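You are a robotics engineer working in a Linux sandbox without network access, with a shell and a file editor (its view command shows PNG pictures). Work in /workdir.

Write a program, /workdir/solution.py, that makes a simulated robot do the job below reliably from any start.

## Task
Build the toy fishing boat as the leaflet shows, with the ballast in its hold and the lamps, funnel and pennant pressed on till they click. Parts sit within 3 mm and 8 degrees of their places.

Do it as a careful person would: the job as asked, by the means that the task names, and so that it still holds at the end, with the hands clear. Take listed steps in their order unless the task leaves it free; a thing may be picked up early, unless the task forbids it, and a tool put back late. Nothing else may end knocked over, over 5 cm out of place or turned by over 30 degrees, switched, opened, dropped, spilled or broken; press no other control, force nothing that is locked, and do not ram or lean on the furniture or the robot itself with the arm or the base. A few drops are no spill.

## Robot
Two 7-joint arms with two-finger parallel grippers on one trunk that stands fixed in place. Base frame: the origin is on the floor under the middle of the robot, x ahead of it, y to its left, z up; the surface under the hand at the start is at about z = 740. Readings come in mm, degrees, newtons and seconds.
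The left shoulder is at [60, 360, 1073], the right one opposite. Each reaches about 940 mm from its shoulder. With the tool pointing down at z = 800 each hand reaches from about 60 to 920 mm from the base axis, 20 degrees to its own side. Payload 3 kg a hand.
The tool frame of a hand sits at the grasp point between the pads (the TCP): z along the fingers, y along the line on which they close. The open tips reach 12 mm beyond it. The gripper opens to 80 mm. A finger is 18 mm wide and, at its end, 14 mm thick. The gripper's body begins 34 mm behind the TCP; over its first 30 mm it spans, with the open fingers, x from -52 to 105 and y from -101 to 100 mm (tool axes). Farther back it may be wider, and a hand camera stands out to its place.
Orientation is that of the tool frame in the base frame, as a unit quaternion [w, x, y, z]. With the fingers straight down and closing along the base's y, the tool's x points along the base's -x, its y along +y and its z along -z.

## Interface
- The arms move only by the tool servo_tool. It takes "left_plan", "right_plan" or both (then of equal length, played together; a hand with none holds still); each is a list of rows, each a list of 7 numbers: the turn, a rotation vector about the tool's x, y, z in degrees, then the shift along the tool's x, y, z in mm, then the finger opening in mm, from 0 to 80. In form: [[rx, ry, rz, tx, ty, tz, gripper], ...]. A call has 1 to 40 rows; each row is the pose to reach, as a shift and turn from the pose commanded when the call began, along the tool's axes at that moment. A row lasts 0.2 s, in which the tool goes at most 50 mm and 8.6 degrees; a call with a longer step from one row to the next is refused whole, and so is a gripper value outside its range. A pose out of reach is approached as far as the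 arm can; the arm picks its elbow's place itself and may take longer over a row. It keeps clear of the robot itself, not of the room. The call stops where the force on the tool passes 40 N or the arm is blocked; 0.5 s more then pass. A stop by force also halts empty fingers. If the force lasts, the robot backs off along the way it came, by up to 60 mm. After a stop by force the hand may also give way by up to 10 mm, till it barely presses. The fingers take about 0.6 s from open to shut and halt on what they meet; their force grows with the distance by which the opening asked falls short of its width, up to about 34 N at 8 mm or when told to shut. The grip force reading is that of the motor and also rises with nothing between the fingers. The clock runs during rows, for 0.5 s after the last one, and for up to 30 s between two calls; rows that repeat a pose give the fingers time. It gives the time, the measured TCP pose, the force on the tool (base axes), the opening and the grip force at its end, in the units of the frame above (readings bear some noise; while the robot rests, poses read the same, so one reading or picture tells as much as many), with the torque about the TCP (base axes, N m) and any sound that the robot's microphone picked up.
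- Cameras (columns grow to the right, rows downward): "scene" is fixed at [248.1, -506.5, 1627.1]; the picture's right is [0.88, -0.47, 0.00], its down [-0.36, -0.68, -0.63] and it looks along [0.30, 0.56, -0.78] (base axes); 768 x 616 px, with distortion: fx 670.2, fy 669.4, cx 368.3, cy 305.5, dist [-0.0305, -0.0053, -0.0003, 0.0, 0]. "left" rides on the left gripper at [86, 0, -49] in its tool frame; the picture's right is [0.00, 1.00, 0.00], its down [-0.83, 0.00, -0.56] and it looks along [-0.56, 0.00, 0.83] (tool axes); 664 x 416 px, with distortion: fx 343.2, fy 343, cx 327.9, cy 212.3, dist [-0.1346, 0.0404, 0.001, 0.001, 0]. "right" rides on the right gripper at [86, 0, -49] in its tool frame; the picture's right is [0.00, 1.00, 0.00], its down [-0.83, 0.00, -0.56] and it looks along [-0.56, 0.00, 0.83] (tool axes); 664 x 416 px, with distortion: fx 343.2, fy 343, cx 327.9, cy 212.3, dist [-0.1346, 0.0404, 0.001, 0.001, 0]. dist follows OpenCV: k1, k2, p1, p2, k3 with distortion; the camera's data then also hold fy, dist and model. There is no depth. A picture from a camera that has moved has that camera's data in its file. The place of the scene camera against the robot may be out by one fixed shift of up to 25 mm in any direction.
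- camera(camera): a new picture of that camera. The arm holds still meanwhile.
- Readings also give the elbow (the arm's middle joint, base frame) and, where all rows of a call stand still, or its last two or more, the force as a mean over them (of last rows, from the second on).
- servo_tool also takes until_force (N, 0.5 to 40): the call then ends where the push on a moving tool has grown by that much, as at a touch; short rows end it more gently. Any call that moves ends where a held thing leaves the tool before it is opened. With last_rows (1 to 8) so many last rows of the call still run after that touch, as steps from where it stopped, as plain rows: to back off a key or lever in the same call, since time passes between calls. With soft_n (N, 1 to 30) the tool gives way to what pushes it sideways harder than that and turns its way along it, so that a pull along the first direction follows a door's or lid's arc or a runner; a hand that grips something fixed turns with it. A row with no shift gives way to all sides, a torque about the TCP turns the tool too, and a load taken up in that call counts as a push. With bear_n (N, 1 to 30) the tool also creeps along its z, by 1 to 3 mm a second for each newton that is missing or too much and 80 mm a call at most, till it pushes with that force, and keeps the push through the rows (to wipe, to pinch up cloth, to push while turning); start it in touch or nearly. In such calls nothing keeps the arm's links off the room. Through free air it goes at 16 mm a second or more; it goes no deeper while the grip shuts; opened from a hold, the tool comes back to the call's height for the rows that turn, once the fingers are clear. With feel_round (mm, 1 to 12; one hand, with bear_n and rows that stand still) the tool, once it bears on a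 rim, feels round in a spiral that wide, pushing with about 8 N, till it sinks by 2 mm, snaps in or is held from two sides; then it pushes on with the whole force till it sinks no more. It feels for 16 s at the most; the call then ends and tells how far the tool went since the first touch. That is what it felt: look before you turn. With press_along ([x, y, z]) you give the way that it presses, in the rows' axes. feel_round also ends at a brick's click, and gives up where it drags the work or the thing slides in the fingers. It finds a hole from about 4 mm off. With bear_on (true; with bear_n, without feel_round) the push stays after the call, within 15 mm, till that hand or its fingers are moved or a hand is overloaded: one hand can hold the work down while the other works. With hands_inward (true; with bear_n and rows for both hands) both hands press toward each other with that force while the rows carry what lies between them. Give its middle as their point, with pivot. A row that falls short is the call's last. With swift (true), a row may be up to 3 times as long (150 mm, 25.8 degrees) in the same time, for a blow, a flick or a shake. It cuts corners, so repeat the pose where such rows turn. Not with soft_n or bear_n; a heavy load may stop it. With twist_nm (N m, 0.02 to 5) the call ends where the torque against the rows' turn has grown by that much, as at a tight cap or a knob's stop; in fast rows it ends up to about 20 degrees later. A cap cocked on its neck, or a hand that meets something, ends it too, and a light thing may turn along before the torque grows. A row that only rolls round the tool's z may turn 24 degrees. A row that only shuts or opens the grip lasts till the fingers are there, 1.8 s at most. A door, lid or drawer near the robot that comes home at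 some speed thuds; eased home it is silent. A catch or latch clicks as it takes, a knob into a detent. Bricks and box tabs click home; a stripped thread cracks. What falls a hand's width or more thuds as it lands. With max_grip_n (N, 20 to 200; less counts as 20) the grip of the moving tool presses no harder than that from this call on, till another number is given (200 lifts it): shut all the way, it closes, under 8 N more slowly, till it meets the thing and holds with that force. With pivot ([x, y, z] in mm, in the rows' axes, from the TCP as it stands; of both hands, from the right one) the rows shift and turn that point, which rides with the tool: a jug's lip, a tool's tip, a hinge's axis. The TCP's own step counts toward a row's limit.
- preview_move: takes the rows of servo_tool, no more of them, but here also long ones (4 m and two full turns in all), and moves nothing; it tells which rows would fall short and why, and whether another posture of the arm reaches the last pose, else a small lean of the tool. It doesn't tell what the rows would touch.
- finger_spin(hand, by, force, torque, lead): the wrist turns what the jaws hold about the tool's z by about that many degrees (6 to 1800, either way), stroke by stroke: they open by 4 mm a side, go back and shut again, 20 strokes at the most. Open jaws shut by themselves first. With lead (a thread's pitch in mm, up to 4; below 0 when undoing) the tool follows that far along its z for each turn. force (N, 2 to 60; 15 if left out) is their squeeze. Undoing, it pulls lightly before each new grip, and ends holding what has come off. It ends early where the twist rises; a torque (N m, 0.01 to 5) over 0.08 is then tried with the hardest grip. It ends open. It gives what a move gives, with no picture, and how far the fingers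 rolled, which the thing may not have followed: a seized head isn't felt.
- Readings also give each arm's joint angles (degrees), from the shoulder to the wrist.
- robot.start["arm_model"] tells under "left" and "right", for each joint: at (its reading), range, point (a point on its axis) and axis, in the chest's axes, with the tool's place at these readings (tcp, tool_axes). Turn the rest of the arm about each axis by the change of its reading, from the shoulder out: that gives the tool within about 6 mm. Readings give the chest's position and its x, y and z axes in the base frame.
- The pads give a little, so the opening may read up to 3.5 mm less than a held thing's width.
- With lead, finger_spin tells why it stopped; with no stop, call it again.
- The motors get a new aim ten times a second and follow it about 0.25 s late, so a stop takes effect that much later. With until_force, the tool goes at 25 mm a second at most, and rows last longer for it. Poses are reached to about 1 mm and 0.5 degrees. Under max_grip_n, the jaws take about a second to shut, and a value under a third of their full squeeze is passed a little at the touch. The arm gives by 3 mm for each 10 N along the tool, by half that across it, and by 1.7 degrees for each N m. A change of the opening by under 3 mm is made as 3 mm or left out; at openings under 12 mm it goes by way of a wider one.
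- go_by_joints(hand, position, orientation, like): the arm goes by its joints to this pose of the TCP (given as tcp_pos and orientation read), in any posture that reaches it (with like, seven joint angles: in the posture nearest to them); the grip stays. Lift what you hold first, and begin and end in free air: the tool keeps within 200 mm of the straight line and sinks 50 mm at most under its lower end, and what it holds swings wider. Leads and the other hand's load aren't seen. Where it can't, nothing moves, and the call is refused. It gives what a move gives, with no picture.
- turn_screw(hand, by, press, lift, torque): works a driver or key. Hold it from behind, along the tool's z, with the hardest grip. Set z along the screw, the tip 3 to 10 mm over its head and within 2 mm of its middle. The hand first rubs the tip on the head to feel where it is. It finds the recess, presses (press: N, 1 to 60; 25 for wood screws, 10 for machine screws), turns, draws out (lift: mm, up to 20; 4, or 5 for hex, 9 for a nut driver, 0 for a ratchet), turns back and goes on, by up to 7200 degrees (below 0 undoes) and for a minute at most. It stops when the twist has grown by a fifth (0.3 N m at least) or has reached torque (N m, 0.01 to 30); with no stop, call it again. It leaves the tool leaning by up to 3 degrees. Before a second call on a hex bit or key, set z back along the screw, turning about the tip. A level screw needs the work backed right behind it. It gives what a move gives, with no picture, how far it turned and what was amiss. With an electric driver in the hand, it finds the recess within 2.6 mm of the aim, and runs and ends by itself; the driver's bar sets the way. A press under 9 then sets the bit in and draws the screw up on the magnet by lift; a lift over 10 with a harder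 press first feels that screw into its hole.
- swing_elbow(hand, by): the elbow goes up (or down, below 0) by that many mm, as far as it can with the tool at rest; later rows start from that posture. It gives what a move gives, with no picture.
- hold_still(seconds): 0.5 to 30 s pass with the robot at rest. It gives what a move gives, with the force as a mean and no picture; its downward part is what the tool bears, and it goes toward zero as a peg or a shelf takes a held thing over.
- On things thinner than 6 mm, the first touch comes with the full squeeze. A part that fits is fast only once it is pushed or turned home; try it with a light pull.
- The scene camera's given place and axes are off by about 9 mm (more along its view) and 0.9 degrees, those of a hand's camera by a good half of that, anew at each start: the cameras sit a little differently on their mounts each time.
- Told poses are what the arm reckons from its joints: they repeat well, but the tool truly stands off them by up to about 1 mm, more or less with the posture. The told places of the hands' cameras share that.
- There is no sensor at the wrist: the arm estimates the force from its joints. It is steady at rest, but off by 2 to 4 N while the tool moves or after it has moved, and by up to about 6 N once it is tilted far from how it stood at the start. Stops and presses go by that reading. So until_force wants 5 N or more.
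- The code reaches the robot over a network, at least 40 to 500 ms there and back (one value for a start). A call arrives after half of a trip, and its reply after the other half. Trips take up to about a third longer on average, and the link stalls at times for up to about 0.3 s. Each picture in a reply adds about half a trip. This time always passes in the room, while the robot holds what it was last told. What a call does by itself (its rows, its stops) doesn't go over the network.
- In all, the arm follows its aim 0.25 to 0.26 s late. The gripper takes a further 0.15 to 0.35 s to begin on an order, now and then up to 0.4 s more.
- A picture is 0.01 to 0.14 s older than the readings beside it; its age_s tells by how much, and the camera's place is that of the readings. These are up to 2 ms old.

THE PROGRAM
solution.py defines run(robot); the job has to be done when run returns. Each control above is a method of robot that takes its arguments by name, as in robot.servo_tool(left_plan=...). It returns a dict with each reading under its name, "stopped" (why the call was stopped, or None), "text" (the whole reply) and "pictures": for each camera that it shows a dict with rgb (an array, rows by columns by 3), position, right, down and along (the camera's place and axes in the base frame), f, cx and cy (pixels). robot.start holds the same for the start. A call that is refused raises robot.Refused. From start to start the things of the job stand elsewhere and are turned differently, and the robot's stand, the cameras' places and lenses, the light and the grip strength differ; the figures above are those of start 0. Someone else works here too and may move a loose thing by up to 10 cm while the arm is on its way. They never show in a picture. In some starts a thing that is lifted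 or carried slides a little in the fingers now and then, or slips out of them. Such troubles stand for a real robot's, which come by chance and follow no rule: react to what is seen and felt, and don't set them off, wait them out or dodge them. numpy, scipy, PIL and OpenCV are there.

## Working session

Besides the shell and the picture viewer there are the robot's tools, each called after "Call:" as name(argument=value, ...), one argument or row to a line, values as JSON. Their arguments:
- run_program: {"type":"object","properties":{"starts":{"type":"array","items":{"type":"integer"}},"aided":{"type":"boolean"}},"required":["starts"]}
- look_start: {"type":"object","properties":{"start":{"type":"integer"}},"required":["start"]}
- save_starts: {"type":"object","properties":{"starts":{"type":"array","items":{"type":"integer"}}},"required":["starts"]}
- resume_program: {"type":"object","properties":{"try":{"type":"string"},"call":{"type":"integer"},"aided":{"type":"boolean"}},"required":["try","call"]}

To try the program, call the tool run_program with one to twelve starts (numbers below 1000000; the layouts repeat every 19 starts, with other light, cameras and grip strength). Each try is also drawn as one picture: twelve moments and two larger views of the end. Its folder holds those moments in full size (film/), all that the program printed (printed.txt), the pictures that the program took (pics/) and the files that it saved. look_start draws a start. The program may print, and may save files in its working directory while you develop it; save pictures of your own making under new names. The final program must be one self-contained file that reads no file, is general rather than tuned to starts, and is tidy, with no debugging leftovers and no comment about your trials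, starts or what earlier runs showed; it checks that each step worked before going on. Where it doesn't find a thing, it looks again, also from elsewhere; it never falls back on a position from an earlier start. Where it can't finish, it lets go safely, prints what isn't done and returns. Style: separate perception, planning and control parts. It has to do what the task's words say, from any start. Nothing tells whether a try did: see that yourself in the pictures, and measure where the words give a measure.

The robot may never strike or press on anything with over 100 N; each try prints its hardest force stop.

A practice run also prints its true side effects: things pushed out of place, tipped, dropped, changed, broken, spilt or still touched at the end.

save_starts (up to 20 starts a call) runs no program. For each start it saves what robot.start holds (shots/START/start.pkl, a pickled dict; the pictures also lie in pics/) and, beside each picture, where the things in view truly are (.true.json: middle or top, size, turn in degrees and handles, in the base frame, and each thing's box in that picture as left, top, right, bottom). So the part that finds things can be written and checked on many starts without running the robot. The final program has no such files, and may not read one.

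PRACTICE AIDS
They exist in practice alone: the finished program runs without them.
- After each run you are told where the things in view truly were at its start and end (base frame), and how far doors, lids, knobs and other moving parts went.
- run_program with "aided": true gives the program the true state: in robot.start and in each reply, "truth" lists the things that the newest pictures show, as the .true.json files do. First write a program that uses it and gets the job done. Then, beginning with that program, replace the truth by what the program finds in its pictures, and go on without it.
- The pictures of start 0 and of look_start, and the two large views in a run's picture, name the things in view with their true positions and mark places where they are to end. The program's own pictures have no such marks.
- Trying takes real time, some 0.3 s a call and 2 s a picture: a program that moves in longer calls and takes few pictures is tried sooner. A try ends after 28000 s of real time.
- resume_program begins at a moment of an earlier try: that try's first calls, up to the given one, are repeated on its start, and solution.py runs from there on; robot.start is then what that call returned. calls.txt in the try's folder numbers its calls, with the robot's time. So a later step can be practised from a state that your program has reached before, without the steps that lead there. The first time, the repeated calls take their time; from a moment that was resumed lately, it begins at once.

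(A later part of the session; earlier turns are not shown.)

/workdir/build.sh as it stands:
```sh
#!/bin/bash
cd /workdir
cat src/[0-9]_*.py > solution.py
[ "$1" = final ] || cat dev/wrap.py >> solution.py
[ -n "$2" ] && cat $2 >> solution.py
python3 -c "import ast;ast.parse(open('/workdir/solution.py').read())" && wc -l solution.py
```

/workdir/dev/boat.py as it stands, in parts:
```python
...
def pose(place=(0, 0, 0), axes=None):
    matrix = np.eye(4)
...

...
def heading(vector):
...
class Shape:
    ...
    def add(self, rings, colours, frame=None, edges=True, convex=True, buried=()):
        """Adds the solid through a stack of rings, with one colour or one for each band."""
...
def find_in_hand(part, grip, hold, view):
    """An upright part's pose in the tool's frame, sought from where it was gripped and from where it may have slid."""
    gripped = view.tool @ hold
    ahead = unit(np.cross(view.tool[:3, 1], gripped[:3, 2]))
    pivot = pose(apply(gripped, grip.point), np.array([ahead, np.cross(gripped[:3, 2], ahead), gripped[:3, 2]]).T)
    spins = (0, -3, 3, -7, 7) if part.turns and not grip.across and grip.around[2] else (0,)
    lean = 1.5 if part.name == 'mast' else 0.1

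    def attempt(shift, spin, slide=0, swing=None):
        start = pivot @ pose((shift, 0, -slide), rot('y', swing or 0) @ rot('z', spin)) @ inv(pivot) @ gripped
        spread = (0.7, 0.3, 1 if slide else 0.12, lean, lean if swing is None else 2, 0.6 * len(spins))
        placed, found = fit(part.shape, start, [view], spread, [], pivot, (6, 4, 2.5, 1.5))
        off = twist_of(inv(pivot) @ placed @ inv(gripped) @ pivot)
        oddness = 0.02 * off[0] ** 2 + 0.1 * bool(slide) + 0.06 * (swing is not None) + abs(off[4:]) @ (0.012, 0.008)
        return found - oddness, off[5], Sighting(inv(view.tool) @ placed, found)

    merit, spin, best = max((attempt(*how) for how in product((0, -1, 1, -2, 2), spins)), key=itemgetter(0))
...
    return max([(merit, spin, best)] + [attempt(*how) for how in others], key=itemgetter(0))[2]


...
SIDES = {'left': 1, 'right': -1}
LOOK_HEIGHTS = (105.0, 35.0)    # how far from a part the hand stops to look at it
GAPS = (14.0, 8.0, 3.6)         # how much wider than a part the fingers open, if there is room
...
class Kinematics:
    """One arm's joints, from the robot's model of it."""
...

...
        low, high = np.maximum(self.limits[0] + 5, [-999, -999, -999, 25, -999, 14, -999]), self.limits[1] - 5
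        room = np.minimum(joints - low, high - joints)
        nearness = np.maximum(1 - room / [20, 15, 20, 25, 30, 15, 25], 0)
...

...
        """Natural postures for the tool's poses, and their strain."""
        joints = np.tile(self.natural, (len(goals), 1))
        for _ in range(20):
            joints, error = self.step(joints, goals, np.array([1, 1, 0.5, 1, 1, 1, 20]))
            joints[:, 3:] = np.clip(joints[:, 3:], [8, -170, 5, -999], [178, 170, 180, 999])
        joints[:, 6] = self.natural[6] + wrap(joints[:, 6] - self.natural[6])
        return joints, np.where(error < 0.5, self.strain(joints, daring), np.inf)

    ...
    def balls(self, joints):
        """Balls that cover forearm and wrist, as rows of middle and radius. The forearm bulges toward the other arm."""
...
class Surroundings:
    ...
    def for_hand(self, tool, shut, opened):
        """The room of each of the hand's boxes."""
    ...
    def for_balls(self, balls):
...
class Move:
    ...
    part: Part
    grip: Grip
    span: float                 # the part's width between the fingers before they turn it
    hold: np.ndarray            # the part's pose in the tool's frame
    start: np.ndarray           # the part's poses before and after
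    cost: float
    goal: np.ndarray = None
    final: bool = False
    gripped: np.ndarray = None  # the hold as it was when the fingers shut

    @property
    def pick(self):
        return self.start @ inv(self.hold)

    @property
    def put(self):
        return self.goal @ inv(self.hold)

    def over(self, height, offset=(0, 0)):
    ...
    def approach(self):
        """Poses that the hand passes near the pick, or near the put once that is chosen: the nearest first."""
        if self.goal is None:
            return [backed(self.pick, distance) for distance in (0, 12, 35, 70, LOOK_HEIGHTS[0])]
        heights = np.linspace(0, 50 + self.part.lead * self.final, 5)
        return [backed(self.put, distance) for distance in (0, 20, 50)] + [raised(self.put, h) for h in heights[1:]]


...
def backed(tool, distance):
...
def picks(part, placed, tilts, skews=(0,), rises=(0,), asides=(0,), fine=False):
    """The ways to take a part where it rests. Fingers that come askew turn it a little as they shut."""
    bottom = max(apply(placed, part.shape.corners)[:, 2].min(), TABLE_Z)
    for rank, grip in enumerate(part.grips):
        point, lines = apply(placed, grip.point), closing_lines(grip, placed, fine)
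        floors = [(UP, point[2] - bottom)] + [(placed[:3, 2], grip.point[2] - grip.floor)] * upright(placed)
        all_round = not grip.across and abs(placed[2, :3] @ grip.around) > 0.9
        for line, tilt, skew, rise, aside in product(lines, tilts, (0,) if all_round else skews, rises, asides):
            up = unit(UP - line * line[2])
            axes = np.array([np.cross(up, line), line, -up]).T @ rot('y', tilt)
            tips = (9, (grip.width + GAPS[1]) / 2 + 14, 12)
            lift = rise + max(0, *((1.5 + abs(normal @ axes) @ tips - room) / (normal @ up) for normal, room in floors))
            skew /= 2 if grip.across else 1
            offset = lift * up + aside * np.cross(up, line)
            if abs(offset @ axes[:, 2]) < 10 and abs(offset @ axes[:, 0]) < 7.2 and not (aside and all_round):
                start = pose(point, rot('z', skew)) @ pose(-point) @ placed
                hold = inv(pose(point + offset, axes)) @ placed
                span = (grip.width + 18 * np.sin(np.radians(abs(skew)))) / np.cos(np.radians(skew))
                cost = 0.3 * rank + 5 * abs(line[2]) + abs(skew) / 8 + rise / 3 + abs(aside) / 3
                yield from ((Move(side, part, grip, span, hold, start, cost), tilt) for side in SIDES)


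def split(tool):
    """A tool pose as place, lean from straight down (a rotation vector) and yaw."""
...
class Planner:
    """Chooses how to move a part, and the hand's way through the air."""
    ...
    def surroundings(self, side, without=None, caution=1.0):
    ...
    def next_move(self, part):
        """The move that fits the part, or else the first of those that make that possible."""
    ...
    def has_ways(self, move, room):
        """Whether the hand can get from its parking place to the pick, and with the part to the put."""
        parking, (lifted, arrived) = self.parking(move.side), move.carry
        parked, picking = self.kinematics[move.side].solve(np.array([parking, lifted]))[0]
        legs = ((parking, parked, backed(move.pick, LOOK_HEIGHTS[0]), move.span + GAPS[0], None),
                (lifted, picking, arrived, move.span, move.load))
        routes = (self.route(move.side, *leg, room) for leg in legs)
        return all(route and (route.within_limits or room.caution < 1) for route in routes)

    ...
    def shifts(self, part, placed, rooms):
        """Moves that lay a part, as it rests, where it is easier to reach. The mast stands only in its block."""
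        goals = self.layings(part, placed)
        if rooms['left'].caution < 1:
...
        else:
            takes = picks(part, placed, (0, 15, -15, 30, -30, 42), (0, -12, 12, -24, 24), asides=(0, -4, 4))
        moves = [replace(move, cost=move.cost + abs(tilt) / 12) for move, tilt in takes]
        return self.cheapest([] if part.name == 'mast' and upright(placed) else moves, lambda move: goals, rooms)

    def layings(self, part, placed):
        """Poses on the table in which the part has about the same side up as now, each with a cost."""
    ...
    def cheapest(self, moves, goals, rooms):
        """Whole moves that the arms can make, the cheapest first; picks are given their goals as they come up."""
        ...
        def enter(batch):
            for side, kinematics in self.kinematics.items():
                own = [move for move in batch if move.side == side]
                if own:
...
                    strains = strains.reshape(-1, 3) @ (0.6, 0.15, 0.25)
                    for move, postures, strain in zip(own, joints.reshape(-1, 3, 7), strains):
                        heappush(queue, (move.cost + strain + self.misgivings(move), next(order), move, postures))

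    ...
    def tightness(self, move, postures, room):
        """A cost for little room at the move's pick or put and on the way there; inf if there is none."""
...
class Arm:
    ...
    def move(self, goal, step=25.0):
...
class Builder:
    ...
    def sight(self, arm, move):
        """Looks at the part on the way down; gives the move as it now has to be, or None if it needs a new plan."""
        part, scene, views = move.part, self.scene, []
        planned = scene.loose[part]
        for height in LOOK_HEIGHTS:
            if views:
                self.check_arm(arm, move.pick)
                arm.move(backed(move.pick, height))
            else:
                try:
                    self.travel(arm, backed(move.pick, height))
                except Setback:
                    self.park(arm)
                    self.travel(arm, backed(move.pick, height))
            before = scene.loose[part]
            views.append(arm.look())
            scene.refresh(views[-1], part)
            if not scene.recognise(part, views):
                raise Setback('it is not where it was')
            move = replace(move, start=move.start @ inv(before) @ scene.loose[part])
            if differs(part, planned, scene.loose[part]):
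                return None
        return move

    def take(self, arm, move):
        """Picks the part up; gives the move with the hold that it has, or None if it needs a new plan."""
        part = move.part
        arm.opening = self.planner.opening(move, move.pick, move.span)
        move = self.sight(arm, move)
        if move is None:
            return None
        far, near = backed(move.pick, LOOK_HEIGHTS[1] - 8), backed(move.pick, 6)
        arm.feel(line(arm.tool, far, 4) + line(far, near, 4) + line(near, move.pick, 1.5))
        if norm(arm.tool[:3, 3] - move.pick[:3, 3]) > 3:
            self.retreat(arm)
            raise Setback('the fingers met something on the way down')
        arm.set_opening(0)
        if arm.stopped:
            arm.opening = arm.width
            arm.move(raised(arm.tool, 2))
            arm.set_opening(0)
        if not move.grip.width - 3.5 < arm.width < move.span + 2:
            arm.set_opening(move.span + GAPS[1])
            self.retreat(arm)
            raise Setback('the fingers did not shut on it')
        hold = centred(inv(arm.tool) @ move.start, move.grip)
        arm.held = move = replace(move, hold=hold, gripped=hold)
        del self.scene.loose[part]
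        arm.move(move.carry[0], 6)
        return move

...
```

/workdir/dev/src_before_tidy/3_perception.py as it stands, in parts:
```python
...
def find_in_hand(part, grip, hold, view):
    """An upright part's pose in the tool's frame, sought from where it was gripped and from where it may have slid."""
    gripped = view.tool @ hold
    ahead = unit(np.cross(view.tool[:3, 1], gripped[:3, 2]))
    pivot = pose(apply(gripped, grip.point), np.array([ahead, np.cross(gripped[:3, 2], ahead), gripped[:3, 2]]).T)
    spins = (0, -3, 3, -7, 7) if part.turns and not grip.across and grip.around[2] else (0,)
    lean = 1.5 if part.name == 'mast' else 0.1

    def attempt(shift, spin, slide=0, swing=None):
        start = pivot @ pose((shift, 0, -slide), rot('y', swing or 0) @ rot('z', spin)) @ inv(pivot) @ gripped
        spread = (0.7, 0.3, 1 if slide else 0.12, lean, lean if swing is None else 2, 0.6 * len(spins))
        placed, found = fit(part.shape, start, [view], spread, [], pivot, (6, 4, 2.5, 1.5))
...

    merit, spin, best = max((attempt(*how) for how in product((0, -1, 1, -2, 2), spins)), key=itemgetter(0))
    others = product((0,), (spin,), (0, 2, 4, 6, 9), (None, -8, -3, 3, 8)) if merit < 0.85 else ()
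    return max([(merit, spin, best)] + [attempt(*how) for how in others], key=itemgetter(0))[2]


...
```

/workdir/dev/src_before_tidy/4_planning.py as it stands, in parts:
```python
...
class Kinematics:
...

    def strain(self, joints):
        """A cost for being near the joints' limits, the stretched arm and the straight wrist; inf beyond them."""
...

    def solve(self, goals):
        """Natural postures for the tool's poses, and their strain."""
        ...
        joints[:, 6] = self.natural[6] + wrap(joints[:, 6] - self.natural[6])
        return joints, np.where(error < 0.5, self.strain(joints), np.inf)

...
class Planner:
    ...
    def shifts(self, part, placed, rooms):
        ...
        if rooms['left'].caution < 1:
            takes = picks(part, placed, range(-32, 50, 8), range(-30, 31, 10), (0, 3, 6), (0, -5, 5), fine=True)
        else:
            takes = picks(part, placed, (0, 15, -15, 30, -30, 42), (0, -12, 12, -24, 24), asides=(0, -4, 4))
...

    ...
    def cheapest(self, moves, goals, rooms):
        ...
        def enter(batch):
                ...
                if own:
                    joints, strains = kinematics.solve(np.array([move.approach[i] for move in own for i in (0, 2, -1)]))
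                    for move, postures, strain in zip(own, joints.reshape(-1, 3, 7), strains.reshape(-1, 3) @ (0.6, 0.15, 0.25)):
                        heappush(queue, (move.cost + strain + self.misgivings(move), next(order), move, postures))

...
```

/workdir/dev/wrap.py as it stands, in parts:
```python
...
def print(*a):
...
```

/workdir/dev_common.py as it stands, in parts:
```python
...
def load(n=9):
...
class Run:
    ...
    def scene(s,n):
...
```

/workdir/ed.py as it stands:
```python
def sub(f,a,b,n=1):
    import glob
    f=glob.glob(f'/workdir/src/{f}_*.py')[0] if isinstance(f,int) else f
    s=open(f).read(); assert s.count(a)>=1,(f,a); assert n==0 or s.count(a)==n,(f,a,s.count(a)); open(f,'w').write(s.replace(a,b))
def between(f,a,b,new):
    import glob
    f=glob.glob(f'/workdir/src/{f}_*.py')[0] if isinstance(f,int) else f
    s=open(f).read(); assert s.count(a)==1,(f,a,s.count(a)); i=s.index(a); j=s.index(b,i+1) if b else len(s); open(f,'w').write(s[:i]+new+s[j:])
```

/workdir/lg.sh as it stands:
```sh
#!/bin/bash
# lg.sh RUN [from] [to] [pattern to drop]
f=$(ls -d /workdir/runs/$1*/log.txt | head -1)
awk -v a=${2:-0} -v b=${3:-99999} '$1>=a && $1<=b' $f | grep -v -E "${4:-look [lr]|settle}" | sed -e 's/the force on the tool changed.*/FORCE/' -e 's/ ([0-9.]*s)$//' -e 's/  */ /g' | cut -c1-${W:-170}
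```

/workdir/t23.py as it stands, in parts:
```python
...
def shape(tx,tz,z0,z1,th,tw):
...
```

```bash
cd /workdir; python3 - <<'E'
from ed import *
between(4,"    def strain(self, joints):","    def solve(self, goals):",'''    def strain(self, joints, daring=False):
        """A cost for being near the joints' limits, the stretched arm and the straight wrist; inf if too near."""
        low, high = np.maximum(self.limits[0] + 5, [-999, -999, -999, 25, -999, 14, -999]), self.limits[1] - 5
        room = np.minimum(joints - low, high - joints)
        nearness = np.maximum(1 - room / [20, 15, 20, 25, 30, 15, 25], 0)
        allowed = (room > -np.array([1, 2, 1, 6, 1, 2, 1]) * daring).all(1)
        return np.where(allowed, 4 * (nearness ** 2).sum(1) + 8 * (room.min(1) < 0), np.inf)

''')
sub(4,"def solve(self, goals):","def solve(self, goals, daring=False):")
sub(4,"np.where(error < 0.5, self.strain(joints), np.inf)","np.where(error < 0.5, self.strain(joints, daring), np.inf)")
sub(4,"""                    joints, strains = kinematics.solve(np.array([move.approach[i] for move in own for i in (0, 2, -1)]))
""","""                    tools = np.array([move.approach[i] for move in own for i in (0, 2, -1)])
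                    joints, strains = kinematics.solve(tools, daring=rooms[side].caution < 1)
""")
sub(4,"""            takes = picks(part, placed, range(-32, 50, 8), range(-30, 31, 10), (0, 3, 6), (0, -5, 5), fine=True)
""","""            tilts = (*range(-32, 50, 8), -28, 28, 36)
            takes = picks(part, placed, tilts, range(-30, 31, 10), (0, 3, 6), (0, -5, 5), fine=True)
""")
sub(3,"""    others = product((0,), (spin,), (0, 2, 4, 6, 9), (None, -8, -3, 3, 8)) if merit < 0.85 else ()
""","""    shows_swing = part.turns or np.ptp(part.shape.corners[:, 2]) > 25      # a squat round part does not
    swings = (None, -8, -3, 3, 8) if shows_swing else (None,)
    others = product((0,), (spin,), (0, 2, 4, 6, 9), swings) if merit < 0.85 else ()
""")
E
./build.sh; cat > t53.py <<'E'
from dev_common import *
B=load(); R=Run(B,sys.argv[1]); c=max(k for k in R.P if k<=int(sys.argv[2])); sc=R.scene(c); st=int(sys.argv[1].split('start')[1])%19
s0=pickle.load(open(f'shots/{st}/start.pkl','rb')); chest=B.pose(s0['chest position'],np.array(s0['chest axes']).T)
pl=B.Planner({s:B.Kinematics(s0['arm_model'][s],chest) for s in B.SIDES},sc); p=R.K[sys.argv[3]]; T=sc.loose[p]
def yt(T): return f"{T[:3,3].round()} y{B.heading(-T[:3,0]):.0f} t{np.degrees(np.arcsin(T[2,0])):.0f}"
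for d in ((0,0),(2,0),(4,0),(8,0),(0,3),(3,3),(0,-3),(12,0)):
    sc.loose[p]=B.pose((*d,0))@T; t=time.time(); m=pl.next_move(p)
    print(d,m and (m.side,round(m.cost,1),yt(m.pick),pl.kinematics[m.side].solve(m.pick[None])[0].round()),f'{time.time()-t:.0f}s',flush=True)
E
python3 t53.py 037_start36 441 "lookout tub"
```

```text
2155 solution.pyTraceback (most recent call last):
  File "/workdir/t53.py", line 7, in <module>
    sc.loose[p]=B.pose((*d,0))@T; t=time.time(); m=pl.next_move(p)
                                                   ~~~~~~~~~~~~^^^
  File "/workdir/dev/boat.py", line 1443, in next_move
    move = self.first_move(part, self.scene.loose[part], rooms)
  File "/workdir/dev/boat.py", line 1451, in first_move
    best = self.completed((self.fittings if ready else self.erections)(part, placed, rooms), rooms)
                          ~~~~~~~~~~~~~~~~~~~~~~~~~~~~~~~~~~~~~~~~~~~~^^^^^^^^^^^^^^^^^^^^^
  File "/workdir/dev/boat.py", line 1484, in fittings
    goals = [(self.scene.seat(part) @ pose(axes=rot('z', yaw)), 0) for yaw in yaws]
              ~~~~~~~~~~~~~~~^^^^^^
  File "/workdir/dev/boat.py", line 969, in seat
    return self.hull @ self.fitted[self.mast] @ pose(part.seat)
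                                   ^^^^^^^^^
  File "/workdir/dev/boat.py", line 974, in mast
    return next(part for part in self.fitted if part.name == 'mast')
StopIteration
```

```bash
cd /workdir; python3 t53.py 037_start36 449 "lookout tub"
```

```text
Traceback (most recent call last):
  File "/workdir/t53.py", line 4, in <module>
    pl=B.Planner({s:B.Kinematics(s0['arm_model'][s],chest) for s in B.SIDES},sc); p=R.K[sys.argv[3]]; T=sc.loose[p]
                                                                                                        ~~~~~~~~^^^
KeyError: Part(name='lookout tub', shape=<boat.Shape object at 0x7f4567efd750>, colours=('white',), seat=(0, 0, 95.0), lead=27.0, turns=0, grips=(Grip(point=(0, 0, 10), width=24, across=None, around=(0, 0, 1), floor=0.0),), sides=(), tumbles=((1, 0, 0), (0, 0, -1)), topple=20.0, rolls=1, snaps=False, on_mast=True)
```

```bash
cd /workdir; python3 t53.py 037_start36 458 "lookout tub"
```

```text
(0, 0) ('right', np.float64(13.8), '[ 912. -133.  759.] y24 t-32', array([[ 13.,  90.,   4.,  27.,   4.,  32., -14.]])) 3s
(2, 0) None 2s
(4, 0) None 2s
(8, 0) None 2s
(0, 3) None 2s
(3, 3) None 2s
(0, -3) ('right', np.float64(12.9), '[ 912. -136.  759.] y-156 t32', array([[  10.,   91.,   14.,   27.,   -9.,   32., -191.]])) 3s
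(12, 0) None 2s
```

```bash
cd /workdir; cat > t54.py <<'E'
from dev_common import *
B=load(); R=Run(B,'037_start36'); sc=R.scene(458); st=17
s0=pickle.load(open(f'shots/{st}/start.pkl','rb')); chest=B.pose(s0['chest position'],np.array(s0['chest axes']).T)
pl=B.Planner({s:B.Kinematics(s0['arm_model'][s],chest) for s in B.SIDES},sc); p=R.K['lookout tub']; T=B.pose((3,0,0))@sc.loose[p]; sc.loose[p]=T
def yt(T): return f"{T[:3,3].round()} y{B.heading(-T[:3,0]):.0f} t{np.degrees(np.arcsin(T[2,0])):.0f}"
rooms={s:pl.surroundings(s,p.shape,0.3) for s in B.SIDES}
f=pl.route
def route(side,a,q,b,*x,**k):
    r=f(side,a,q,b,*x,**k); print('   route',yt(a),'>',yt(b),r and (len(r.path),round(r.room),r.within_limits)); return r
pl.route=route
seen=set(); n=0
for m in B.islice(pl.shifts(p,T,rooms),400):
    k=yt(m.pick)
    if k not in seen or n<3:
        seen.add(k); print(n,k,round(m.cost,1),yt(m.put)); print('  ',pl.has_ways(m,rooms[m.side]))
    n+=1
E
python3 t54.py | head -50
```

```text
(no output)
```

```bash
cd /workdir; cat >> t54.py <<'E'
room=rooms['right']; K=pl.kinematics['right']
for m,t in B.picks(p,T,(*range(-32, 50, 8), -28, 28, 36),(0,),(0,3,6),fine=True):
    if m.side!='right': continue
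    q,s=K.solve(np.array([m.approach[i] for i in (0,2,-1)]),True)
    if s[0]<np.inf:
        h=np.min([room.for_hand(a,24,27.6) for a in m.approach],0)
        if h.min()>-3: print(yt(m.pick),s.round(1),h.min().round(1),h.argmin(),round(room.for_balls(K.balls(q))),pl.tightness(m,q,room),q[0].round(),q[2].round())
E
python3 t54.py | head -50
```

```text
[ 915. -133.  756.] y-164 t40 [5.5 inf inf] 0.5 7 -7 inf [   8.   89.   15.   35.  -23.   18. -173.] [   2.   58.   11.   81.  -42.    5. -150.]
[ 915. -133.  759.] y-164 t40 [ 5. inf inf] 1.0 7 -6 inf [   8.   88.   15.   37.  -24.   17. -173.] [   2.   57.   11.   81.  -42.    5. -150.]
[ 915. -133.  757.] y-164 t36 [6.7 3.5 inf] 0.9 0 -8 inf [  11.   92.   12.   26.  -15.   26. -178.] [   4.   57.   11.   80.  -28.    9. -163.]
[ 915. -133.  760.] y-164 t36 [6.2 3.5 inf] 2.1 7 -7 inf [  10.   91.   14.   27.  -18.   26. -177.] [   4.   57.   11.   80.  -28.    9. -163.]
[ 915. -133.  756.] y-156 t40 [6.2 inf inf] 0.9 0 -2 inf [   7.   90.   21.   35.  -17.   18. -189.] [  -3.   59.   19.   82.  -31.    5. -173.]
[ 915. -133.  759.] y-156 t40 [5.6 inf inf] 3.9 0 -2 inf [   6.   89.   21.   36.  -18.   18. -189.] [  -3.   59.   19.   82.  -30.    5. -173.]
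[ 915. -133.  757.] y-156 t36 [7.7 3.5 inf] 0.9 0 2 inf [  10.   92.   17.   27.  -11.   27. -192.] [  -0.   58.   17.   80.  -20.    9. -181.]
[ 915. -133.  760.] y-156 t36 [7.6 3.5 inf] 3.9 0 2 3.9695073052365153 [   9.   92.   18.   27.  -13.   27. -191.] [  -0.   58.   17.   80.  -20.    9. -181.]
[ 915. -133.  759.] y-149 t40 [17.2  inf  inf] 3.9 0 10 0.2652493896835317 [   5.   90.   26.   34.  -12.   21. -205.] [  -8.   60.   25.   82.  -16.    5. -197.]
[ 915. -133.  760.] y-149 t36 [18.6  5.   inf] 3.9 0 12 0.0023322403810000867 [   8.   92.   21.   27.   -7.   29. -204.] [  -4.   59.   22.   79.  -11.   12. -199.]
[ 915. -133.  756.] y-134 t48 [10.3  0.6  0.8] -2.5 4 25 inf [ 10.  93.  11.  25.  39.  29. 111.] [ 6. 58.  8. 75. 71. 22. 80.]
[ 915. -133.  759.] y-134 t48 [18.1  0.6  0.8] -2.4 4 25 inf [ 11.  92.   8.  25.  42.  29. 110.] [ 6. 58.  8. 75. 70. 22. 80.]
```

```bash
cd /workdir; grep -n "LOOK_HEIGHTS" src/*.py; python3 - <<'E'
from ed import *
sub(4,"""    gripped: np.ndarray = None  # the hold as it was when the fingers shut
""","""    gripped: np.ndarray = None  # the hold as it was when the fingers shut
    standoff: float = FAR_LOOK  # where the way down to the pick begins
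""")
sub(4,"LOOK_HEIGHTS = (105.0, 35.0)    # how far from a part the hand stops to look at it","FAR_LOOK, NEAR_LOOK = 105.0, 35.0   # how far from a part the hand stops to look at it")
sub(4,"for distance in (0, 12, 35, 70, LOOK_HEIGHTS[0])]","for distance in (0, 12, NEAR_LOOK, 0.67 * self.standoff, self.standoff)]")
sub(4,"""            return [backed(self.pick, distance) for distance in (0, 12, NEAR_LOOK, 0.67 * self.standoff, self.standoff)]
""","""            distances = (0, 12, NEAR_LOOK, 0.67 * self.standoff, self.standoff)
            return [backed(self.pick, distance) for distance in distances]
""")
sub(4,"backed(move.pick, LOOK_HEIGHTS[0])","backed(move.pick, move.standoff)")
sub(6,"for height in LOOK_HEIGHTS:","for height in (move.standoff, NEAR_LOOK):")
sub(6,"LOOK_HEIGHTS[1] - 8","NEAR_LOOK - 8")
between(4,"        goals = self.layings(part, placed)\n        if rooms","        return self.cheapest([] if part.name",'''        goals, standoff = self.layings(part, placed), FAR_LOOK
        if rooms['left'].caution < 1:
            tilts, standoff = (*range(-32, 50, 8), -28, 28, 36), 55.0
            takes = picks(part, placed, tilts, range(-30, 31, 10), (0, 3, 6), (0, -5, 5), fine=True)
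        else:
            takes = picks(part, placed, (0, 15, -15, 30, -30, 42), (0, -12, 12, -24, 24), asides=(0, -4, 4))
        moves = [replace(move, cost=move.cost + abs(tilt) / 12, standoff=standoff) for move, tilt in takes]
''')
E
python3 t53.py 037_start36 458 "lookout tub"; python3 t54.py | head -30
```

```text
src/4_planning.py:6:LOOK_HEIGHTS = (105.0, 35.0)    # how far from a part the hand stops to look at it
src/4_planning.py:166:            return [backed(self.pick, distance) for distance in (0, 12, 35, 70, LOOK_HEIGHTS[0])]
src/4_planning.py:373:        legs = ((parking, parked, backed(move.pick, LOOK_HEIGHTS[0]), move.span + GAPS[0], None),
src/6_job.py:178:        for height in LOOK_HEIGHTS:
src/6_job.py:205:        far, near = backed(move.pick, LOOK_HEIGHTS[1] - 8), backed(move.pick, 6)
(0, 0) ('right', np.float64(13.5), '[ 912. -133.  759.] y24 t-32', array([[ 13.,  90.,   4.,  27.,   4.,  32., -14.]])) 5s
(2, 0) ('right', np.float64(17.6), '[ 914. -133.  760.] y-156 t36', array([[   8.,   91.,   19.,   30.,  -15.,   26., -190.]])) 5s
(4, 0) None 2s
(8, 0) None 2s
(0, 3) None 3s
(3, 3) None 2s
(0, -3) ('right', np.float64(12.6), '[ 912. -136.  759.] y-156 t32', array([[  10.,   91.,   14.,   27.,   -9.,   32., -191.]])) 3s
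(12, 0) None 2s
0 [ 915. -133.  760.] y-156 t36 16.2 [ 625. -301.  760.] y-111 t36
   route [ 420. -430. 1180.] y-0 t0 > [ 885. -146.  804.] y-156 t36 (49, 14, np.False_)
   route [ 915. -133.  780.] y-156 t36 > [ 625. -301.  780.] y-111 t36 (57, 11, np.True_)
   True
1 [ 915. -133.  760.] y-156 t36 16.2 [ 625. -301.  760.] y-66 t36
   route [ 420. -430. 1180.] y-0 t0 > [ 885. -146.  804.] y-156 t36 (49, 14, np.False_)
   route [ 915. -133.  780.] y-156 t36 > [ 625. -301.  780.] y-66 t36 (48, 11, np.True_)
   True
2 [ 915. -133.  760.] y-156 t36 16.2 [ 625. -301.  760.] y-21 t36
   route [ 420. -430. 1180.] y-0 t0 > [ 885. -146.  804.] y-156 t36 (49, 14, np.False_)
   route [ 915. -133.  780.] y-156 t36 > [ 625. -301.  780.] y-21 t36 (44, 11, np.True_)
   True
[ 915. -133.  756.] y-164 t40 [5.5 inf inf] 0.5 7 -7 inf [   8.   89.   15.   35.  -23.   18. -173.] [   2.   58.   11.   81.  -42.    5. -150.]
[ 915. -133.  759.] y-164 t40 [ 5. inf inf] 1.0 7 -6 inf [   8.   88.   15.   37.  -24.   17. -173.] [   2.   57.   11.   81.  -42.    5. -150.]
[ 915. -133.  757.] y-164 t36 [6.7 3.5 inf] 0.9 0 -8 inf [  11.   92.   12.   26.  -15.   26. -178.] [   4.   57.   11.   80.  -28.    9. -163.]
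[ 915. -133.  760.] y-164 t36 [6.2 3.5 inf] 2.1 7 -7 inf [  10.   91.   14.   27.  -18.   26. -177.] [   4.   57.   11.   80.  -28.    9. -163.]
[ 915. -133.  756.] y-156 t40 [6.2 inf inf] 0.9 0 -2 inf [   7.   90.   21.   35.  -17.   18. -189.] [  -3.   59.   19.   82.  -31.    5. -173.]
[ 915. -133.  759.] y-156 t40 [5.6 inf inf] 3.9 0 -2 inf [   6.   89.   21.   36.  -18.   18. -189.] [  -3.   59.   19.   82.  -30.    5. -173.]
[ 915. -133.  757.] y-156 t36 [7.7 3.5 inf] 0.9 0 2 inf [  10.   92.   17.   27.  -11.   27. -192.] [  -0.   58.   17.   80.  -20.    9. -181.]
[ 915. -133.  760.] y-156 t36 [7.6 3.5 inf] 3.9 0 2 3.9695073052365153 [   9.   92.   18.   27.  -13.   27. -191.] [  -0.   58.   17.   80.  -20.    9. -181.]
[ 915. -133.  759.] y-149 t40 [17.2  inf  inf] 3.9 0 10 0.2652493896835317 [   5.   90.   26.   34.  -12.   21. -205.] [  -8.   60.   25.   82.  -16.    5. -197.]
[ 915. -133.  760.] y-149 t36 [18.6  5.   inf] 3.9 0 12 0.0023322403810000867 [   8.   92.   21.   27.   -7.   29. -204.] [  -4.   59.   22.   79.  -11.   12. -199.]
[ 915. -133.  756.] y-134 t48 [10.3  0.6  0.8] -2.5 4 25 inf [ 10.  93.  11.  25.  39.  29. 111.] [ 6. 58.  8. 75. 71. 22. 80.]
[ 915. -133.  759.] y-134 t48 [18.1  0.6  0.8] -2.4 4 25 inf [ 11.  92.   8.  25.  42.  29. 110.] [ 6. 58.  8. 75. 70. 22. 80.]
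```

```bash
cd /workdir; python3 - <<'E'
from ed import *
sub(4,"""            if abs(offset @ axes[:, 2]) < 10 and abs(offset @ axes[:, 0]) < 7.2 and not (aside and all_round):
""","""            on_pads = abs(offset @ axes[:, 2]) < 10 and abs(offset @ axes[:, 0]) < 7.2
            if on_pads and (fine or not (aside and all_round)):
""")
E
python3 t53.py 037_start36 458 "lookout tub"; awk 'length>120 {print FILENAME":"FNR": "$0}' src/*.py; ./build.sh
```

```text
(0, 0) ('right', np.float64(13.1), '[ 907. -135.  756.] y-156 t32', array([[   9.,   87.,   16.,   34.,  -13.,   29., -189.]])) 8s
(2, 0) ('right', np.float64(13.7), '[ 909. -135.  756.] y31 t-32', array([[ 12.,  90.,   8.,  27.,   7.,  33., -26.]])) 6s
(4, 0) ('right', np.float64(14.3), '[ 911. -135.  756.] y-156 t32', array([[  10.,   91.,   13.,   27.,   -8.,   31., -191.]])) 6s
(8, 0) ('right', np.float64(18.7), '[ 915. -135.  757.] y-156 t36', array([[   9.,   92.,   17.,   27.,  -11.,   27., -192.]])) 8s
(0, 3) ('right', np.float64(13.7), '[ 907. -132.  756.] y31 t-32', array([[ 12.,  90.,   6.,  27.,   8.,  33., -26.]])) 6s
(3, 3) None 5s
(0, -3) ('right', np.float64(11.6), '[ 907. -138.  756.] y-156 t32', array([[   8.,   87.,   16.,   35.,  -13.,   28., -189.]])) 5s
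(12, 0) None 3s
2158 solution.py
```

Call:
run_program(
  starts=[55,74,44,45,46,47],
  aided=true,
)

```text
start 55: the program ran to its end; ended at 1121 s after 455 calls; force stops 0; side effects: none; picture: runs/038_start55/film.png
truly, at the start (base frame, mm): ballast weight middle [660.0, -421.0, 750.0], turned 49.0 degrees; hatch cover middle [614.0, -232.0, 751.0], turned -83.0 degrees; deck house middle [793.0, 69.0, 752.0], turned -77.0 degrees; wheelhouse middle [404.0, 175.0, 753.0], turned 179.0 degrees; wheelhouse roof middle [741.0, 299.0, 744.0], turned -58.0 degrees; net drum middle [526.0, 347.0, 755.0], turned -28.0 degrees; toy lifebuoy middle [460.0, 99.0, 745.0], turned 84.0 degrees; mast middle [811.0, -113.0, 809.0], turned -61.0 degrees; lookout tub middle [912.0, -131.0, 747.0], turned -89.0 degrees; roof lamp middle [497.0, 21.0, 747.0], turned -161.0 degrees; port lamp middle [805.0, 251.0, 747.0], turned 56.0 degrees; starboard lamp middle [711.0, -328.0, 747.0], turned -73.0 degrees; ship funnel middle [641.0, 292.0, 752.0], turned -25.0 degrees; pennant middle [450.0, -169.0, 745.0], turned -128.0 degrees; toy hull middle [660.0, 50.0, 809.0], turned -90.0 degrees; mast block middle [811.0, -113.0, 754.0], turned -61.0 degrees
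truly, at the end (base frame, mm): hatch cover middle [659.0, -17.0, 802.0], turned -90.0 degrees; deck house middle [659.0, 68.0, 809.0], turned -90.0 degrees; wheelhouse middle [659.0, 45.0, 834.0], turned 180.0 degrees; wheelhouse roof middle [659.0, 45.0, 851.0], turned 0.0 degrees; net drum middle [660.0, 151.0, 814.0], turned 90.0 degrees; toy lifebuoy middle [659.0, 201.0, 802.0], turned 2.0 degrees; mast middle [660.0, -74.0, 830.0], turned -155.0 degrees; lookout tub middle [660.0, -74.0, 871.0], turned -179.0 degrees; roof lamp middle [659.0, 45.0, 867.0], turned -46.0 degrees; port lamp middle [701.0, 45.0, 807.0], turned 120.0 degrees; starboard lamp middle [617.0, 45.0, 807.0], turned 164.0 degrees; ship funnel middle [659.0, 93.0, 840.0], turned -80.0 degrees; pennant middle [660.0, -87.0, 898.0], turned -90.0 degrees
lookout tub: there is no free way
lookout tub: the fingers met something on the way down
The boat is built.
calls 455 pictures 111 clock 1120.9 real 907

start 74: the program ran to its end; ended at 1097 s after 434 calls; force stops 0; side effects: none; picture: runs/038_start74/film.png
truly, at the start (base frame, mm): ballast weight middle [660.0, -421.0, 750.0], turned 49.0 degrees; hatch cover middle [614.0, -232.0, 751.0], turned -83.0 degrees; deck house middle [793.0, 69.0, 752.0], turned -77.0 degrees; wheelhouse middle [404.0, 175.0, 753.0], turned 179.0 degrees; wheelhouse roof middle [741.0, 299.0, 744.0], turned -58.0 degrees; net drum middle [526.0, 347.0, 755.0], turned -28.0 degrees; toy lifebuoy middle [460.0, 99.0, 745.0], turned 84.0 degrees; mast middle [811.0, -113.0, 809.0], turned -61.0 degrees; lookout tub middle [912.0, -131.0, 747.0], turned -89.0 degrees; roof lamp middle [497.0, 21.0, 747.0], turned -161.0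 degrees; port lamp middle [805.0, 251.0, 747.0], turned 56.0 degrees; starboard lamp middle [711.0, -328.0, 747.0], turned -73.0 degrees; ship funnel middle [641.0, 292.0, 752.0], turned -25.0 degrees; pennant middle [450.0, -169.0, 745.0], turned -128.0 degrees; toy hull middle [660.0, 50.0, 809.0], turned -90.0 degrees
truly, at the end (base frame, mm): hatch cover middle [659.0, -17.0, 802.0], turned -90.0 degrees; deck house middle [659.0, 68.0, 809.0], turned -90.0 degrees; wheelhouse middle [659.0, 45.0, 834.0], turned 179.0 degrees; wheelhouse roof middle [659.0, 45.0, 851.0], turned 0.0 degrees; net drum middle [659.0, 151.0, 814.0], turned 90.0 degrees; toy lifebuoy middle [659.0, 201.0, 802.0], turned 3.0 degrees; mast middle [660.0, -73.0, 830.0], turned -151.0 degrees; lookout tub middle [660.0, -73.0, 871.0], turned 178.0 degrees; roof lamp middle [659.0, 45.0, 867.0], turned 92.0 degrees; port lamp middle [701.0, 45.0, 807.0], turned 150.0 degrees; starboard lamp middle [617.0, 45.0, 807.0], turned 165.0 degrees; ship funnel middle [660.0, 93.0, 840.0], turned -79.0 degrees; pennant middle [659.0, -86.0, 898.0], turned -92.0 degrees
The boat is built.
calls 434 pictures 104 clock 1097.3 real 873

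start 44: the program ran to its end; ended at 1109 s after 454 calls; force stops 0; side effects: none; picture: runs/038_start44/film.png
truly, at the start (base frame, mm): ballast weight middle [446.0, -275.0, 750.0], turned 83.0 degrees; hatch cover middle [799.0, -303.0, 751.0], turned -24.0 degrees; deck house middle [799.0, 266.0, 752.0], turned -27.0 degrees; wheelhouse middle [684.0, 349.0, 753.0], turned 6.0 degrees; wheelhouse roof middle [512.0, 366.0, 744.0], turned 170.0 degrees; net drum middle [830.0, -34.0, 755.0], turned -60.0 degrees; toy lifebuoy middle [452.0, 86.0, 745.0], turned 164.0 degrees; mast middle [668.0, -218.0, 809.0], turned -92.0 degrees; lookout tub middle [653.0, -334.0, 747.0], turned -110.0 degrees; roof lamp middle [770.0, -151.0, 747.0], turned -164.0 degrees; port lamp middle [746.0, -213.0, 747.0], turned 14.0 degrees; starboard lamp middle [446.0, -168.0, 747.0], turned -84.0 degrees; ship funnel middle [801.0, 84.0, 752.0], turned -22.0 degrees; pennant middle [525.0, -59.0, 745.0], turned -57.0 degrees; mast block middle [668.0, -218.0, 754.0], turned -92.0 degrees; toy hull middle [660.0, 50.0, 809.0], turned -90.0 degrees
truly, at the end (base frame, mm): hatch cover middle [659.0, -18.0, 802.0], turned -90.0 degrees; deck house middle [660.0, 66.0, 809.0], turned -90.0 degrees; wheelhouse middle [660.0, 43.0, 834.0], turned 0.0 degrees; wheelhouse roof middle [660.0, 44.0, 851.0], turned 90.0 degrees; net drum middle [661.0, 150.0, 814.0], turned -90.0 degrees; toy lifebuoy middle [659.0, 199.0, 802.0], turned 92.0 degrees; mast middle [660.0, -75.0, 830.0], turned -166.0 degrees; lookout tub middle [660.0, -75.0, 871.0], turned 173.0 degrees; roof lamp middle [660.0, 44.0, 867.0], turned -173.0 degrees; port lamp middle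 [702.0, 44.0, 807.0], turned -14.0 degrees; starboard lamp middle [618.0, 44.0, 807.0], turned 77.0 degrees; ship funnel middle [660.0, 92.0, 840.0], turned -104.0 degrees; pennant middle [660.0, -88.0, 898.0], turned -91.0 degrees
lookout tub: it has slipped out of the fingers
The boat is built.
calls 454 pictures 106 clock 1109.2 real 814

start 45: the program ran to its end; ended at 1283 s after 505 calls; force stops 0; side effects: none; picture: runs/038_start45/film.png
truly, at the start (base frame, mm): ballast weight middle [795.0, -307.0, 750.0], turned -95.0 degrees; hatch cover middle [529.0, -228.0, 751.0], turned -174.0 degrees; deck house middle [432.0, 144.0, 752.0], turned 13.0 degrees; wheelhouse middle [665.0, 377.0, 753.0], turned -125.0 degrees; wheelhouse roof middle [782.0, 435.0, 744.0], turned 23.0 degrees; net drum middle [396.0, 276.0, 755.0], turned -87.0 degrees; toy lifebuoy middle [549.0, 51.0, 745.0], turned 73.0 degrees; mast middle [725.0, -175.0, 809.0], turned -119.0 degrees; lookout tub middle [469.0, -65.0, 747.0], turned -153.0 degrees; roof lamp middle [563.0, -27.0, 747.0], turned -140.0 degrees; port lamp middle [802.0, -50.0, 747.0], turned 9.0 degrees; starboard lamp middle [876.0, 313.0, 747.0], turned -142.0 degrees; ship funnel middle [789.0, 162.0, 752.0], turned -66.0 degrees; pennant middle [628.0, -160.0, 745.0], turned -98.0 degrees; toy hull middle [660.0, 100.0, 809.0], turned -90.0 degrees; mast block middle [725.0, -175.0, 754.0], turned -119.0 degrees
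truly, at the end (base frame, mm): hatch cover middle [661.0, 33.0, 802.0], turned 90.0 degrees; deck house middle [661.0, 117.0, 809.0], turned -90.0 degrees; wheelhouse middle [661.0, 94.0, 834.0], turned 90.0 degrees; wheelhouse roof middle [660.0, 94.0, 851.0], turned 0.0 degrees; net drum middle [661.0, 200.0, 814.0], turned 90.0 degrees; toy lifebuoy middle [661.0, 250.0, 802.0], turned 2.0 degrees; mast middle [660.0, -24.0, 830.0], turned 167.0 degrees; lookout tub middle [660.0, -25.0, 871.0], turned 23.0 degrees; roof lamp middle [661.0, 94.0, 867.0], turned -142.0 degrees; port lamp middle [703.0, 94.0, 807.0], turned 138.0 degrees; starboard lamp middle [619.0, 94.0, 807.0], turned -116.0 degrees; ship funnel middle [660.0, 142.0, 840.0], turned -69.0 degrees; pennant middle [660.0, -38.0, 898.0], turned -90.0 degrees
lookout tub: it has slipped out of the fingers
lookout tub: it has slipped out of the fingers
The boat is built.
calls 505 pictures 115 clock 1283.0 real 928

start 46: the program ran to its end; ended at 1313 s after 495 calls; force stops 0; side effects: none; picture: runs/038_start46/film.png
truly, at the start (base frame, mm): ballast weight middle [474.0, -193.0, 750.0], turned -128.0 degrees; hatch cover middle [458.0, -47.0, 751.0], turned 139.0 degrees; deck house middle [548.0, 377.0, 752.0], turned 127.0 degrees; wheelhouse middle [498.0, 238.0, 753.0], turned -149.0 degrees; wheelhouse roof middle [829.0, 299.0, 744.0], turned 163.0 degrees; net drum middle [649.0, 215.0, 755.0], turned -107.0 degrees; toy lifebuoy middle [784.0, -7.0, 745.0], turned -164.0 degrees; mast middle [663.0, -251.0, 809.0], turned -104.0 degrees; lookout tub middle [733.0, -297.0, 747.0], turned -42.0 degrees; roof lamp middle [744.0, 65.0, 747.0], turned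 94.0 degrees; port lamp middle [617.0, -333.0, 747.0], turned 138.0 degrees; starboard lamp middle [739.0, -347.0, 747.0], turned 150.0 degrees; ship funnel middle [467.0, 83.0, 752.0], turned -65.0 degrees; pennant middle [404.0, -302.0, 745.0], turned -83.0 degrees; mast block middle [663.0, -251.0, 754.0], turned -104.0 degrees; toy hull middle [610.0, 0.0, 809.0], turned -90.0 degrees
truly, at the end (base frame, mm): hatch cover middle [611.0, -67.0, 802.0], turned -90.0 degrees; deck house middle [611.0, 17.0, 809.0], turned -90.0 degrees; wheelhouse middle [611.0, -6.0, 834.0], turned -179.0 degrees; wheelhouse roof middle [611.0, -5.0, 851.0], turned 90.0 degrees; net drum middle [610.0, 101.0, 814.0], turned -90.0 degrees; toy lifebuoy middle [611.0, 150.0, 802.0], turned 91.0 degrees; mast middle [611.0, -124.0, 830.0], turned -178.0 degrees; lookout tub middle [610.0, -124.0, 871.0], turned -133.0 degrees; roof lamp middle [610.0, -6.0, 867.0], turned 71.0 degrees; port lamp middle [652.0, -6.0, 807.0], turned -158.0 degrees; starboard lamp middle [568.0, -6.0, 807.0], turned 92.0 degrees; ship funnel middle [610.0, 42.0, 840.0], turned -43.0 degrees; pennant middle [611.0, -137.0, 898.0], turned -90.0 degrees
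pennant: it has slipped out of the fingers
pennant: it has slipped out of the fingers
The boat is built.
calls 495 pictures 118 clock 1313.4 real 1069

start 47: the program ran to its end; ended at 1418 s after 533 calls; force stops 0; side effects: none; picture: runs/038_start47/film.png
truly, at the start (base frame, mm): ballast weight middle [677.0, -244.0, 750.0], turned -89.0 degrees; hatch cover middle [509.0, -375.0, 751.0], turned 171.0 degrees; deck house middle [622.0, 274.0, 752.0], turned -124.0 degrees; wheelhouse middle [916.0, 219.0, 753.0], turned 3.0 degrees; wheelhouse roof middle [725.0, 247.0, 744.0], turned -151.0 degrees; net drum middle [514.0, 214.0, 755.0], turned 177.0 degrees; toy lifebuoy middle [540.0, 106.0, 745.0], turned 93.0 degrees; mast middle [761.0, -254.0, 809.0], turned -89.0 degrees; lookout tub middle [733.0, -356.0, 747.0], turned 158.0 degrees; roof lamp middle [526.0, -238.0, 747.0], turned -177.0 degrees; port lamp middle [794.0, 99.0, 747.0], turned 11.0 degrees; starboard lamp middle [643.0, -378.0, 747.0], turned -133.0 degrees; ship funnel middle [442.0, -68.0, 752.0], turned 61.0 degrees; pennant middle [663.0, -315.0, 745.0], turned 103.0 degrees; toy hull middle [660.0, 0.0, 809.0], turned -90.0 degrees; mast block middle [761.0, -254.0, 754.0], turned -89.0 degrees
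truly, at the end (base frame, mm): hatch cover middle [661.0, -66.0, 802.0], turned 90.0 degrees; deck house middle [661.0, 18.0, 809.0], turned -90.0 degrees; wheelhouse middle [661.0, -6.0, 834.0], turned -90.0 degrees; wheelhouse roof middle [661.0, -5.0, 851.0], turned -90.0 degrees; net drum middle [661.0, 100.0, 814.0], turned -90.0 degrees; toy lifebuoy middle [661.0, 151.0, 802.0], turned 155.0 degrees; mast middle [661.0, -124.0, 830.0], turned 177.0 degrees; lookout tub middle [661.0, -124.0, 871.0], turned 66.0 degrees; roof lamp middle [661.0, -5.0, 867.0], turned 96.0 degrees; port lamp middle [703.0, -5.0, 807.0], turned 70.0 degrees; starboard lamp middle [619.0, -5.0, 807.0], turned -119.0 degrees; ship funnel middle [661.0, 43.0, 840.0], turned -91.0 degrees; pennant middle [661.0, -137.0, 898.0], turned -90.0 degrees
lifebuoy: it has slipped out of the fingers
deck house: it has slipped out of the fingers
deck house: it has slipped out of the fingers
wheelhouse: the fingers met something on the way down
roof: it has slipped out of the fingers
The boat is built.
calls 533 pictures 126 clock 1418.1 real 972
```

```bash
cd /workdir; grep -h -E "leant|hardest" runs/038*/log.txt | head -5; n=$(grep "no free way" runs/038_start55/log.txt | awk '{print $1}'); W=165 ./lg.sh 038_start55 $((n-3)) $((n+24)) "opening|look |settle|note_loose|track" | grep -E "==|PRINT|NONE|STRAINED|FORCE|recognise|short" | head -24; echo; n=$(grep "met something" runs/038_start47/log.txt | awk '{print $1}'); W=185 ./lg.sh 038_start47 $((n-3)) $((n)) "opening|look |settle"; grep "== wheelhouse" runs/038_start47/log.txt | cut -c1-150; grep -E "lifebuoy" runs/038_start47/log.txt | grep -v opening | cut -c1-50,100-190
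```

```text
 348 853.4 route right to [ 881.4 -149.2 803.1] y-150 t32 rows 48 top 1181 room 18 STRAINED 
 350 860.6 route right to [ 881.4 -149.2 803.1] y-150 t32 NONE
 350 860.6 PRINT lookout tub: there is no free way
 358 878.3 next_move == lookout tub right cost 10.8 w24 [ 910.5 -132.2 759.4] y28 t-32 > [ 625. -300.1 759.5] y118 t-32 final False
 360 888.1 recognise lookout tub True [ 909.42 -132.61 739.79] ERR [-2.58 -1.61 -0.21] tilt 0/0 yaw -89.0/-2
 362 889.3 recognise lookout tub True [ 909.71 -132.4 739.58] ERR [-2.28 -1.39 -0.42] tilt 0/0 yaw -89.0/-2
 364 894.5 PRINT lookout tub: the fingers met something on the way down
 370 905.1 next_move == lookout tub right cost 14.5 w24 [ 905.8 -134.1 756.4] y-156 t32 > [ 627. -304.7 756.6] y-66 t32 final False
 373 922.9 recognise lookout tub True [ 910.59 -131.71 739.91] ERR [-1.4 -0.71 -0.09] tilt 0/0 yaw -89.0/1

 332 911.5 servo l 4 [901.8, 217.9, 792.9] F [0.1, -0.2, -0.3] w 55.4 q [ 9 72 2 52 -12 33 -159] el 306
 333 911.5 recognise wheelhouse True [916.02 218.01 740.16] ERR [ 0.02 -0.99 0.16] tilt 0/0 yaw 3.0/93
 334 917.0 servo l 14 7.0 [912.9, 219.3, 762.7] F [-0.7, -0.4, 0.3] w 55.4 q [ 21 92 -42 27 42 45 -172] el 297
 335 919.1 servo l 7 [890.0, 219.4, 814.1] F [1.0, 0.8, -0.7] w 55.4 q [ 34 74 -40 59 47 37 -184] el 227
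 335 919.1 PRINT wheelhouse: the fingers met something on the way down
 324  888.0 next_move == wheelhouse left cost 8.7 w42 [915.3 217.5 760.9] y-176 t24 > [660.5  -6.  842.1] y-90 t24 final True (1.4s)
 344  945.0 next_move == wheelhouse left cost 9.2 w42 [915.7 218.  761. ] y3 t-24 > [660.5  -6.1 842.1] y-90 t-24 final True (1.1s)
  35   82.0 note_loose lifebuoy True e0.86 c0.83 [
 197  554.6 next_move == lifebuoy right cost 0.6 w.8] y105 t-0 final True (3.9s)
 203  573.6 recognise lifebuoy True [538.78 104.790/2 (0.1s)
 205  575.6 recognise lifebuoy True [538.58 104.770/-0 (0.4s)
 211  590.6 PRINT lifebuoy: it has slipped out of 
 219  613.3 note_loose lifebuoy True e0.87 c0.87 [
 219  613.3 find_fallen lifebuoy True [538.02 136.2] tilt 180/0 yaw 74.0/19 (0.2s)
 219  613.3 next_move == lifebuoy right cost 1.1 w8] y75 t-0 final True (1.8s)
 224  630.2 recognise lifebuoy True [537.32 136.324.0/19 (0.1s)
 226  632.2 recognise lifebuoy True [536.98 136.324.0/18 (0.2s)
 231  644.4 find_in_hand lifebuoy e0.88 GERR [-0.2.   -0.08  0.03] [-0.    0.01 -2.92] ERR [-0.45 -1.74  0.4 ] tilt 180/0 yaw 152.0/93 (0.7s)
 233  646.8 find_in_hand lifebuoy e0.90 GERR [-0.295 0.12 0.06] [0.   0.02 2.93] ERR [-0.69 -1.67  0.17] tilt 180/0 yaw 150.0/84 (0.3s)
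 234  652.4 insert lifebuoy True [-0.02 -0.3  -0.0
 237  656.2 confirm lifebuoy True [ 0.8   0.1  -0.t 180/0 yaw 155.0/90 (0.4s)
 532 1409.0 confirm lifebuoy True [-0.1  -0.47 -0.t 180/0 yaw 155.0/90 (0.7s)
```

```bash
cd /workdir; python3 - <<'E'
from ed import *
sub(6,"the fingers met something on the way down","the fingers did not get down to it")
E
./build.sh final; grep -n -i -E "truth|pickle|open\(|import os|start [0-9]|debug|trial" solution.py; md5sum solution.py; cp solution.py dev/final_v1.py
```

```text
2084 solution.py
f6b26a9c4f1e5ba2f8537c10e871a9d0  solution.py
```

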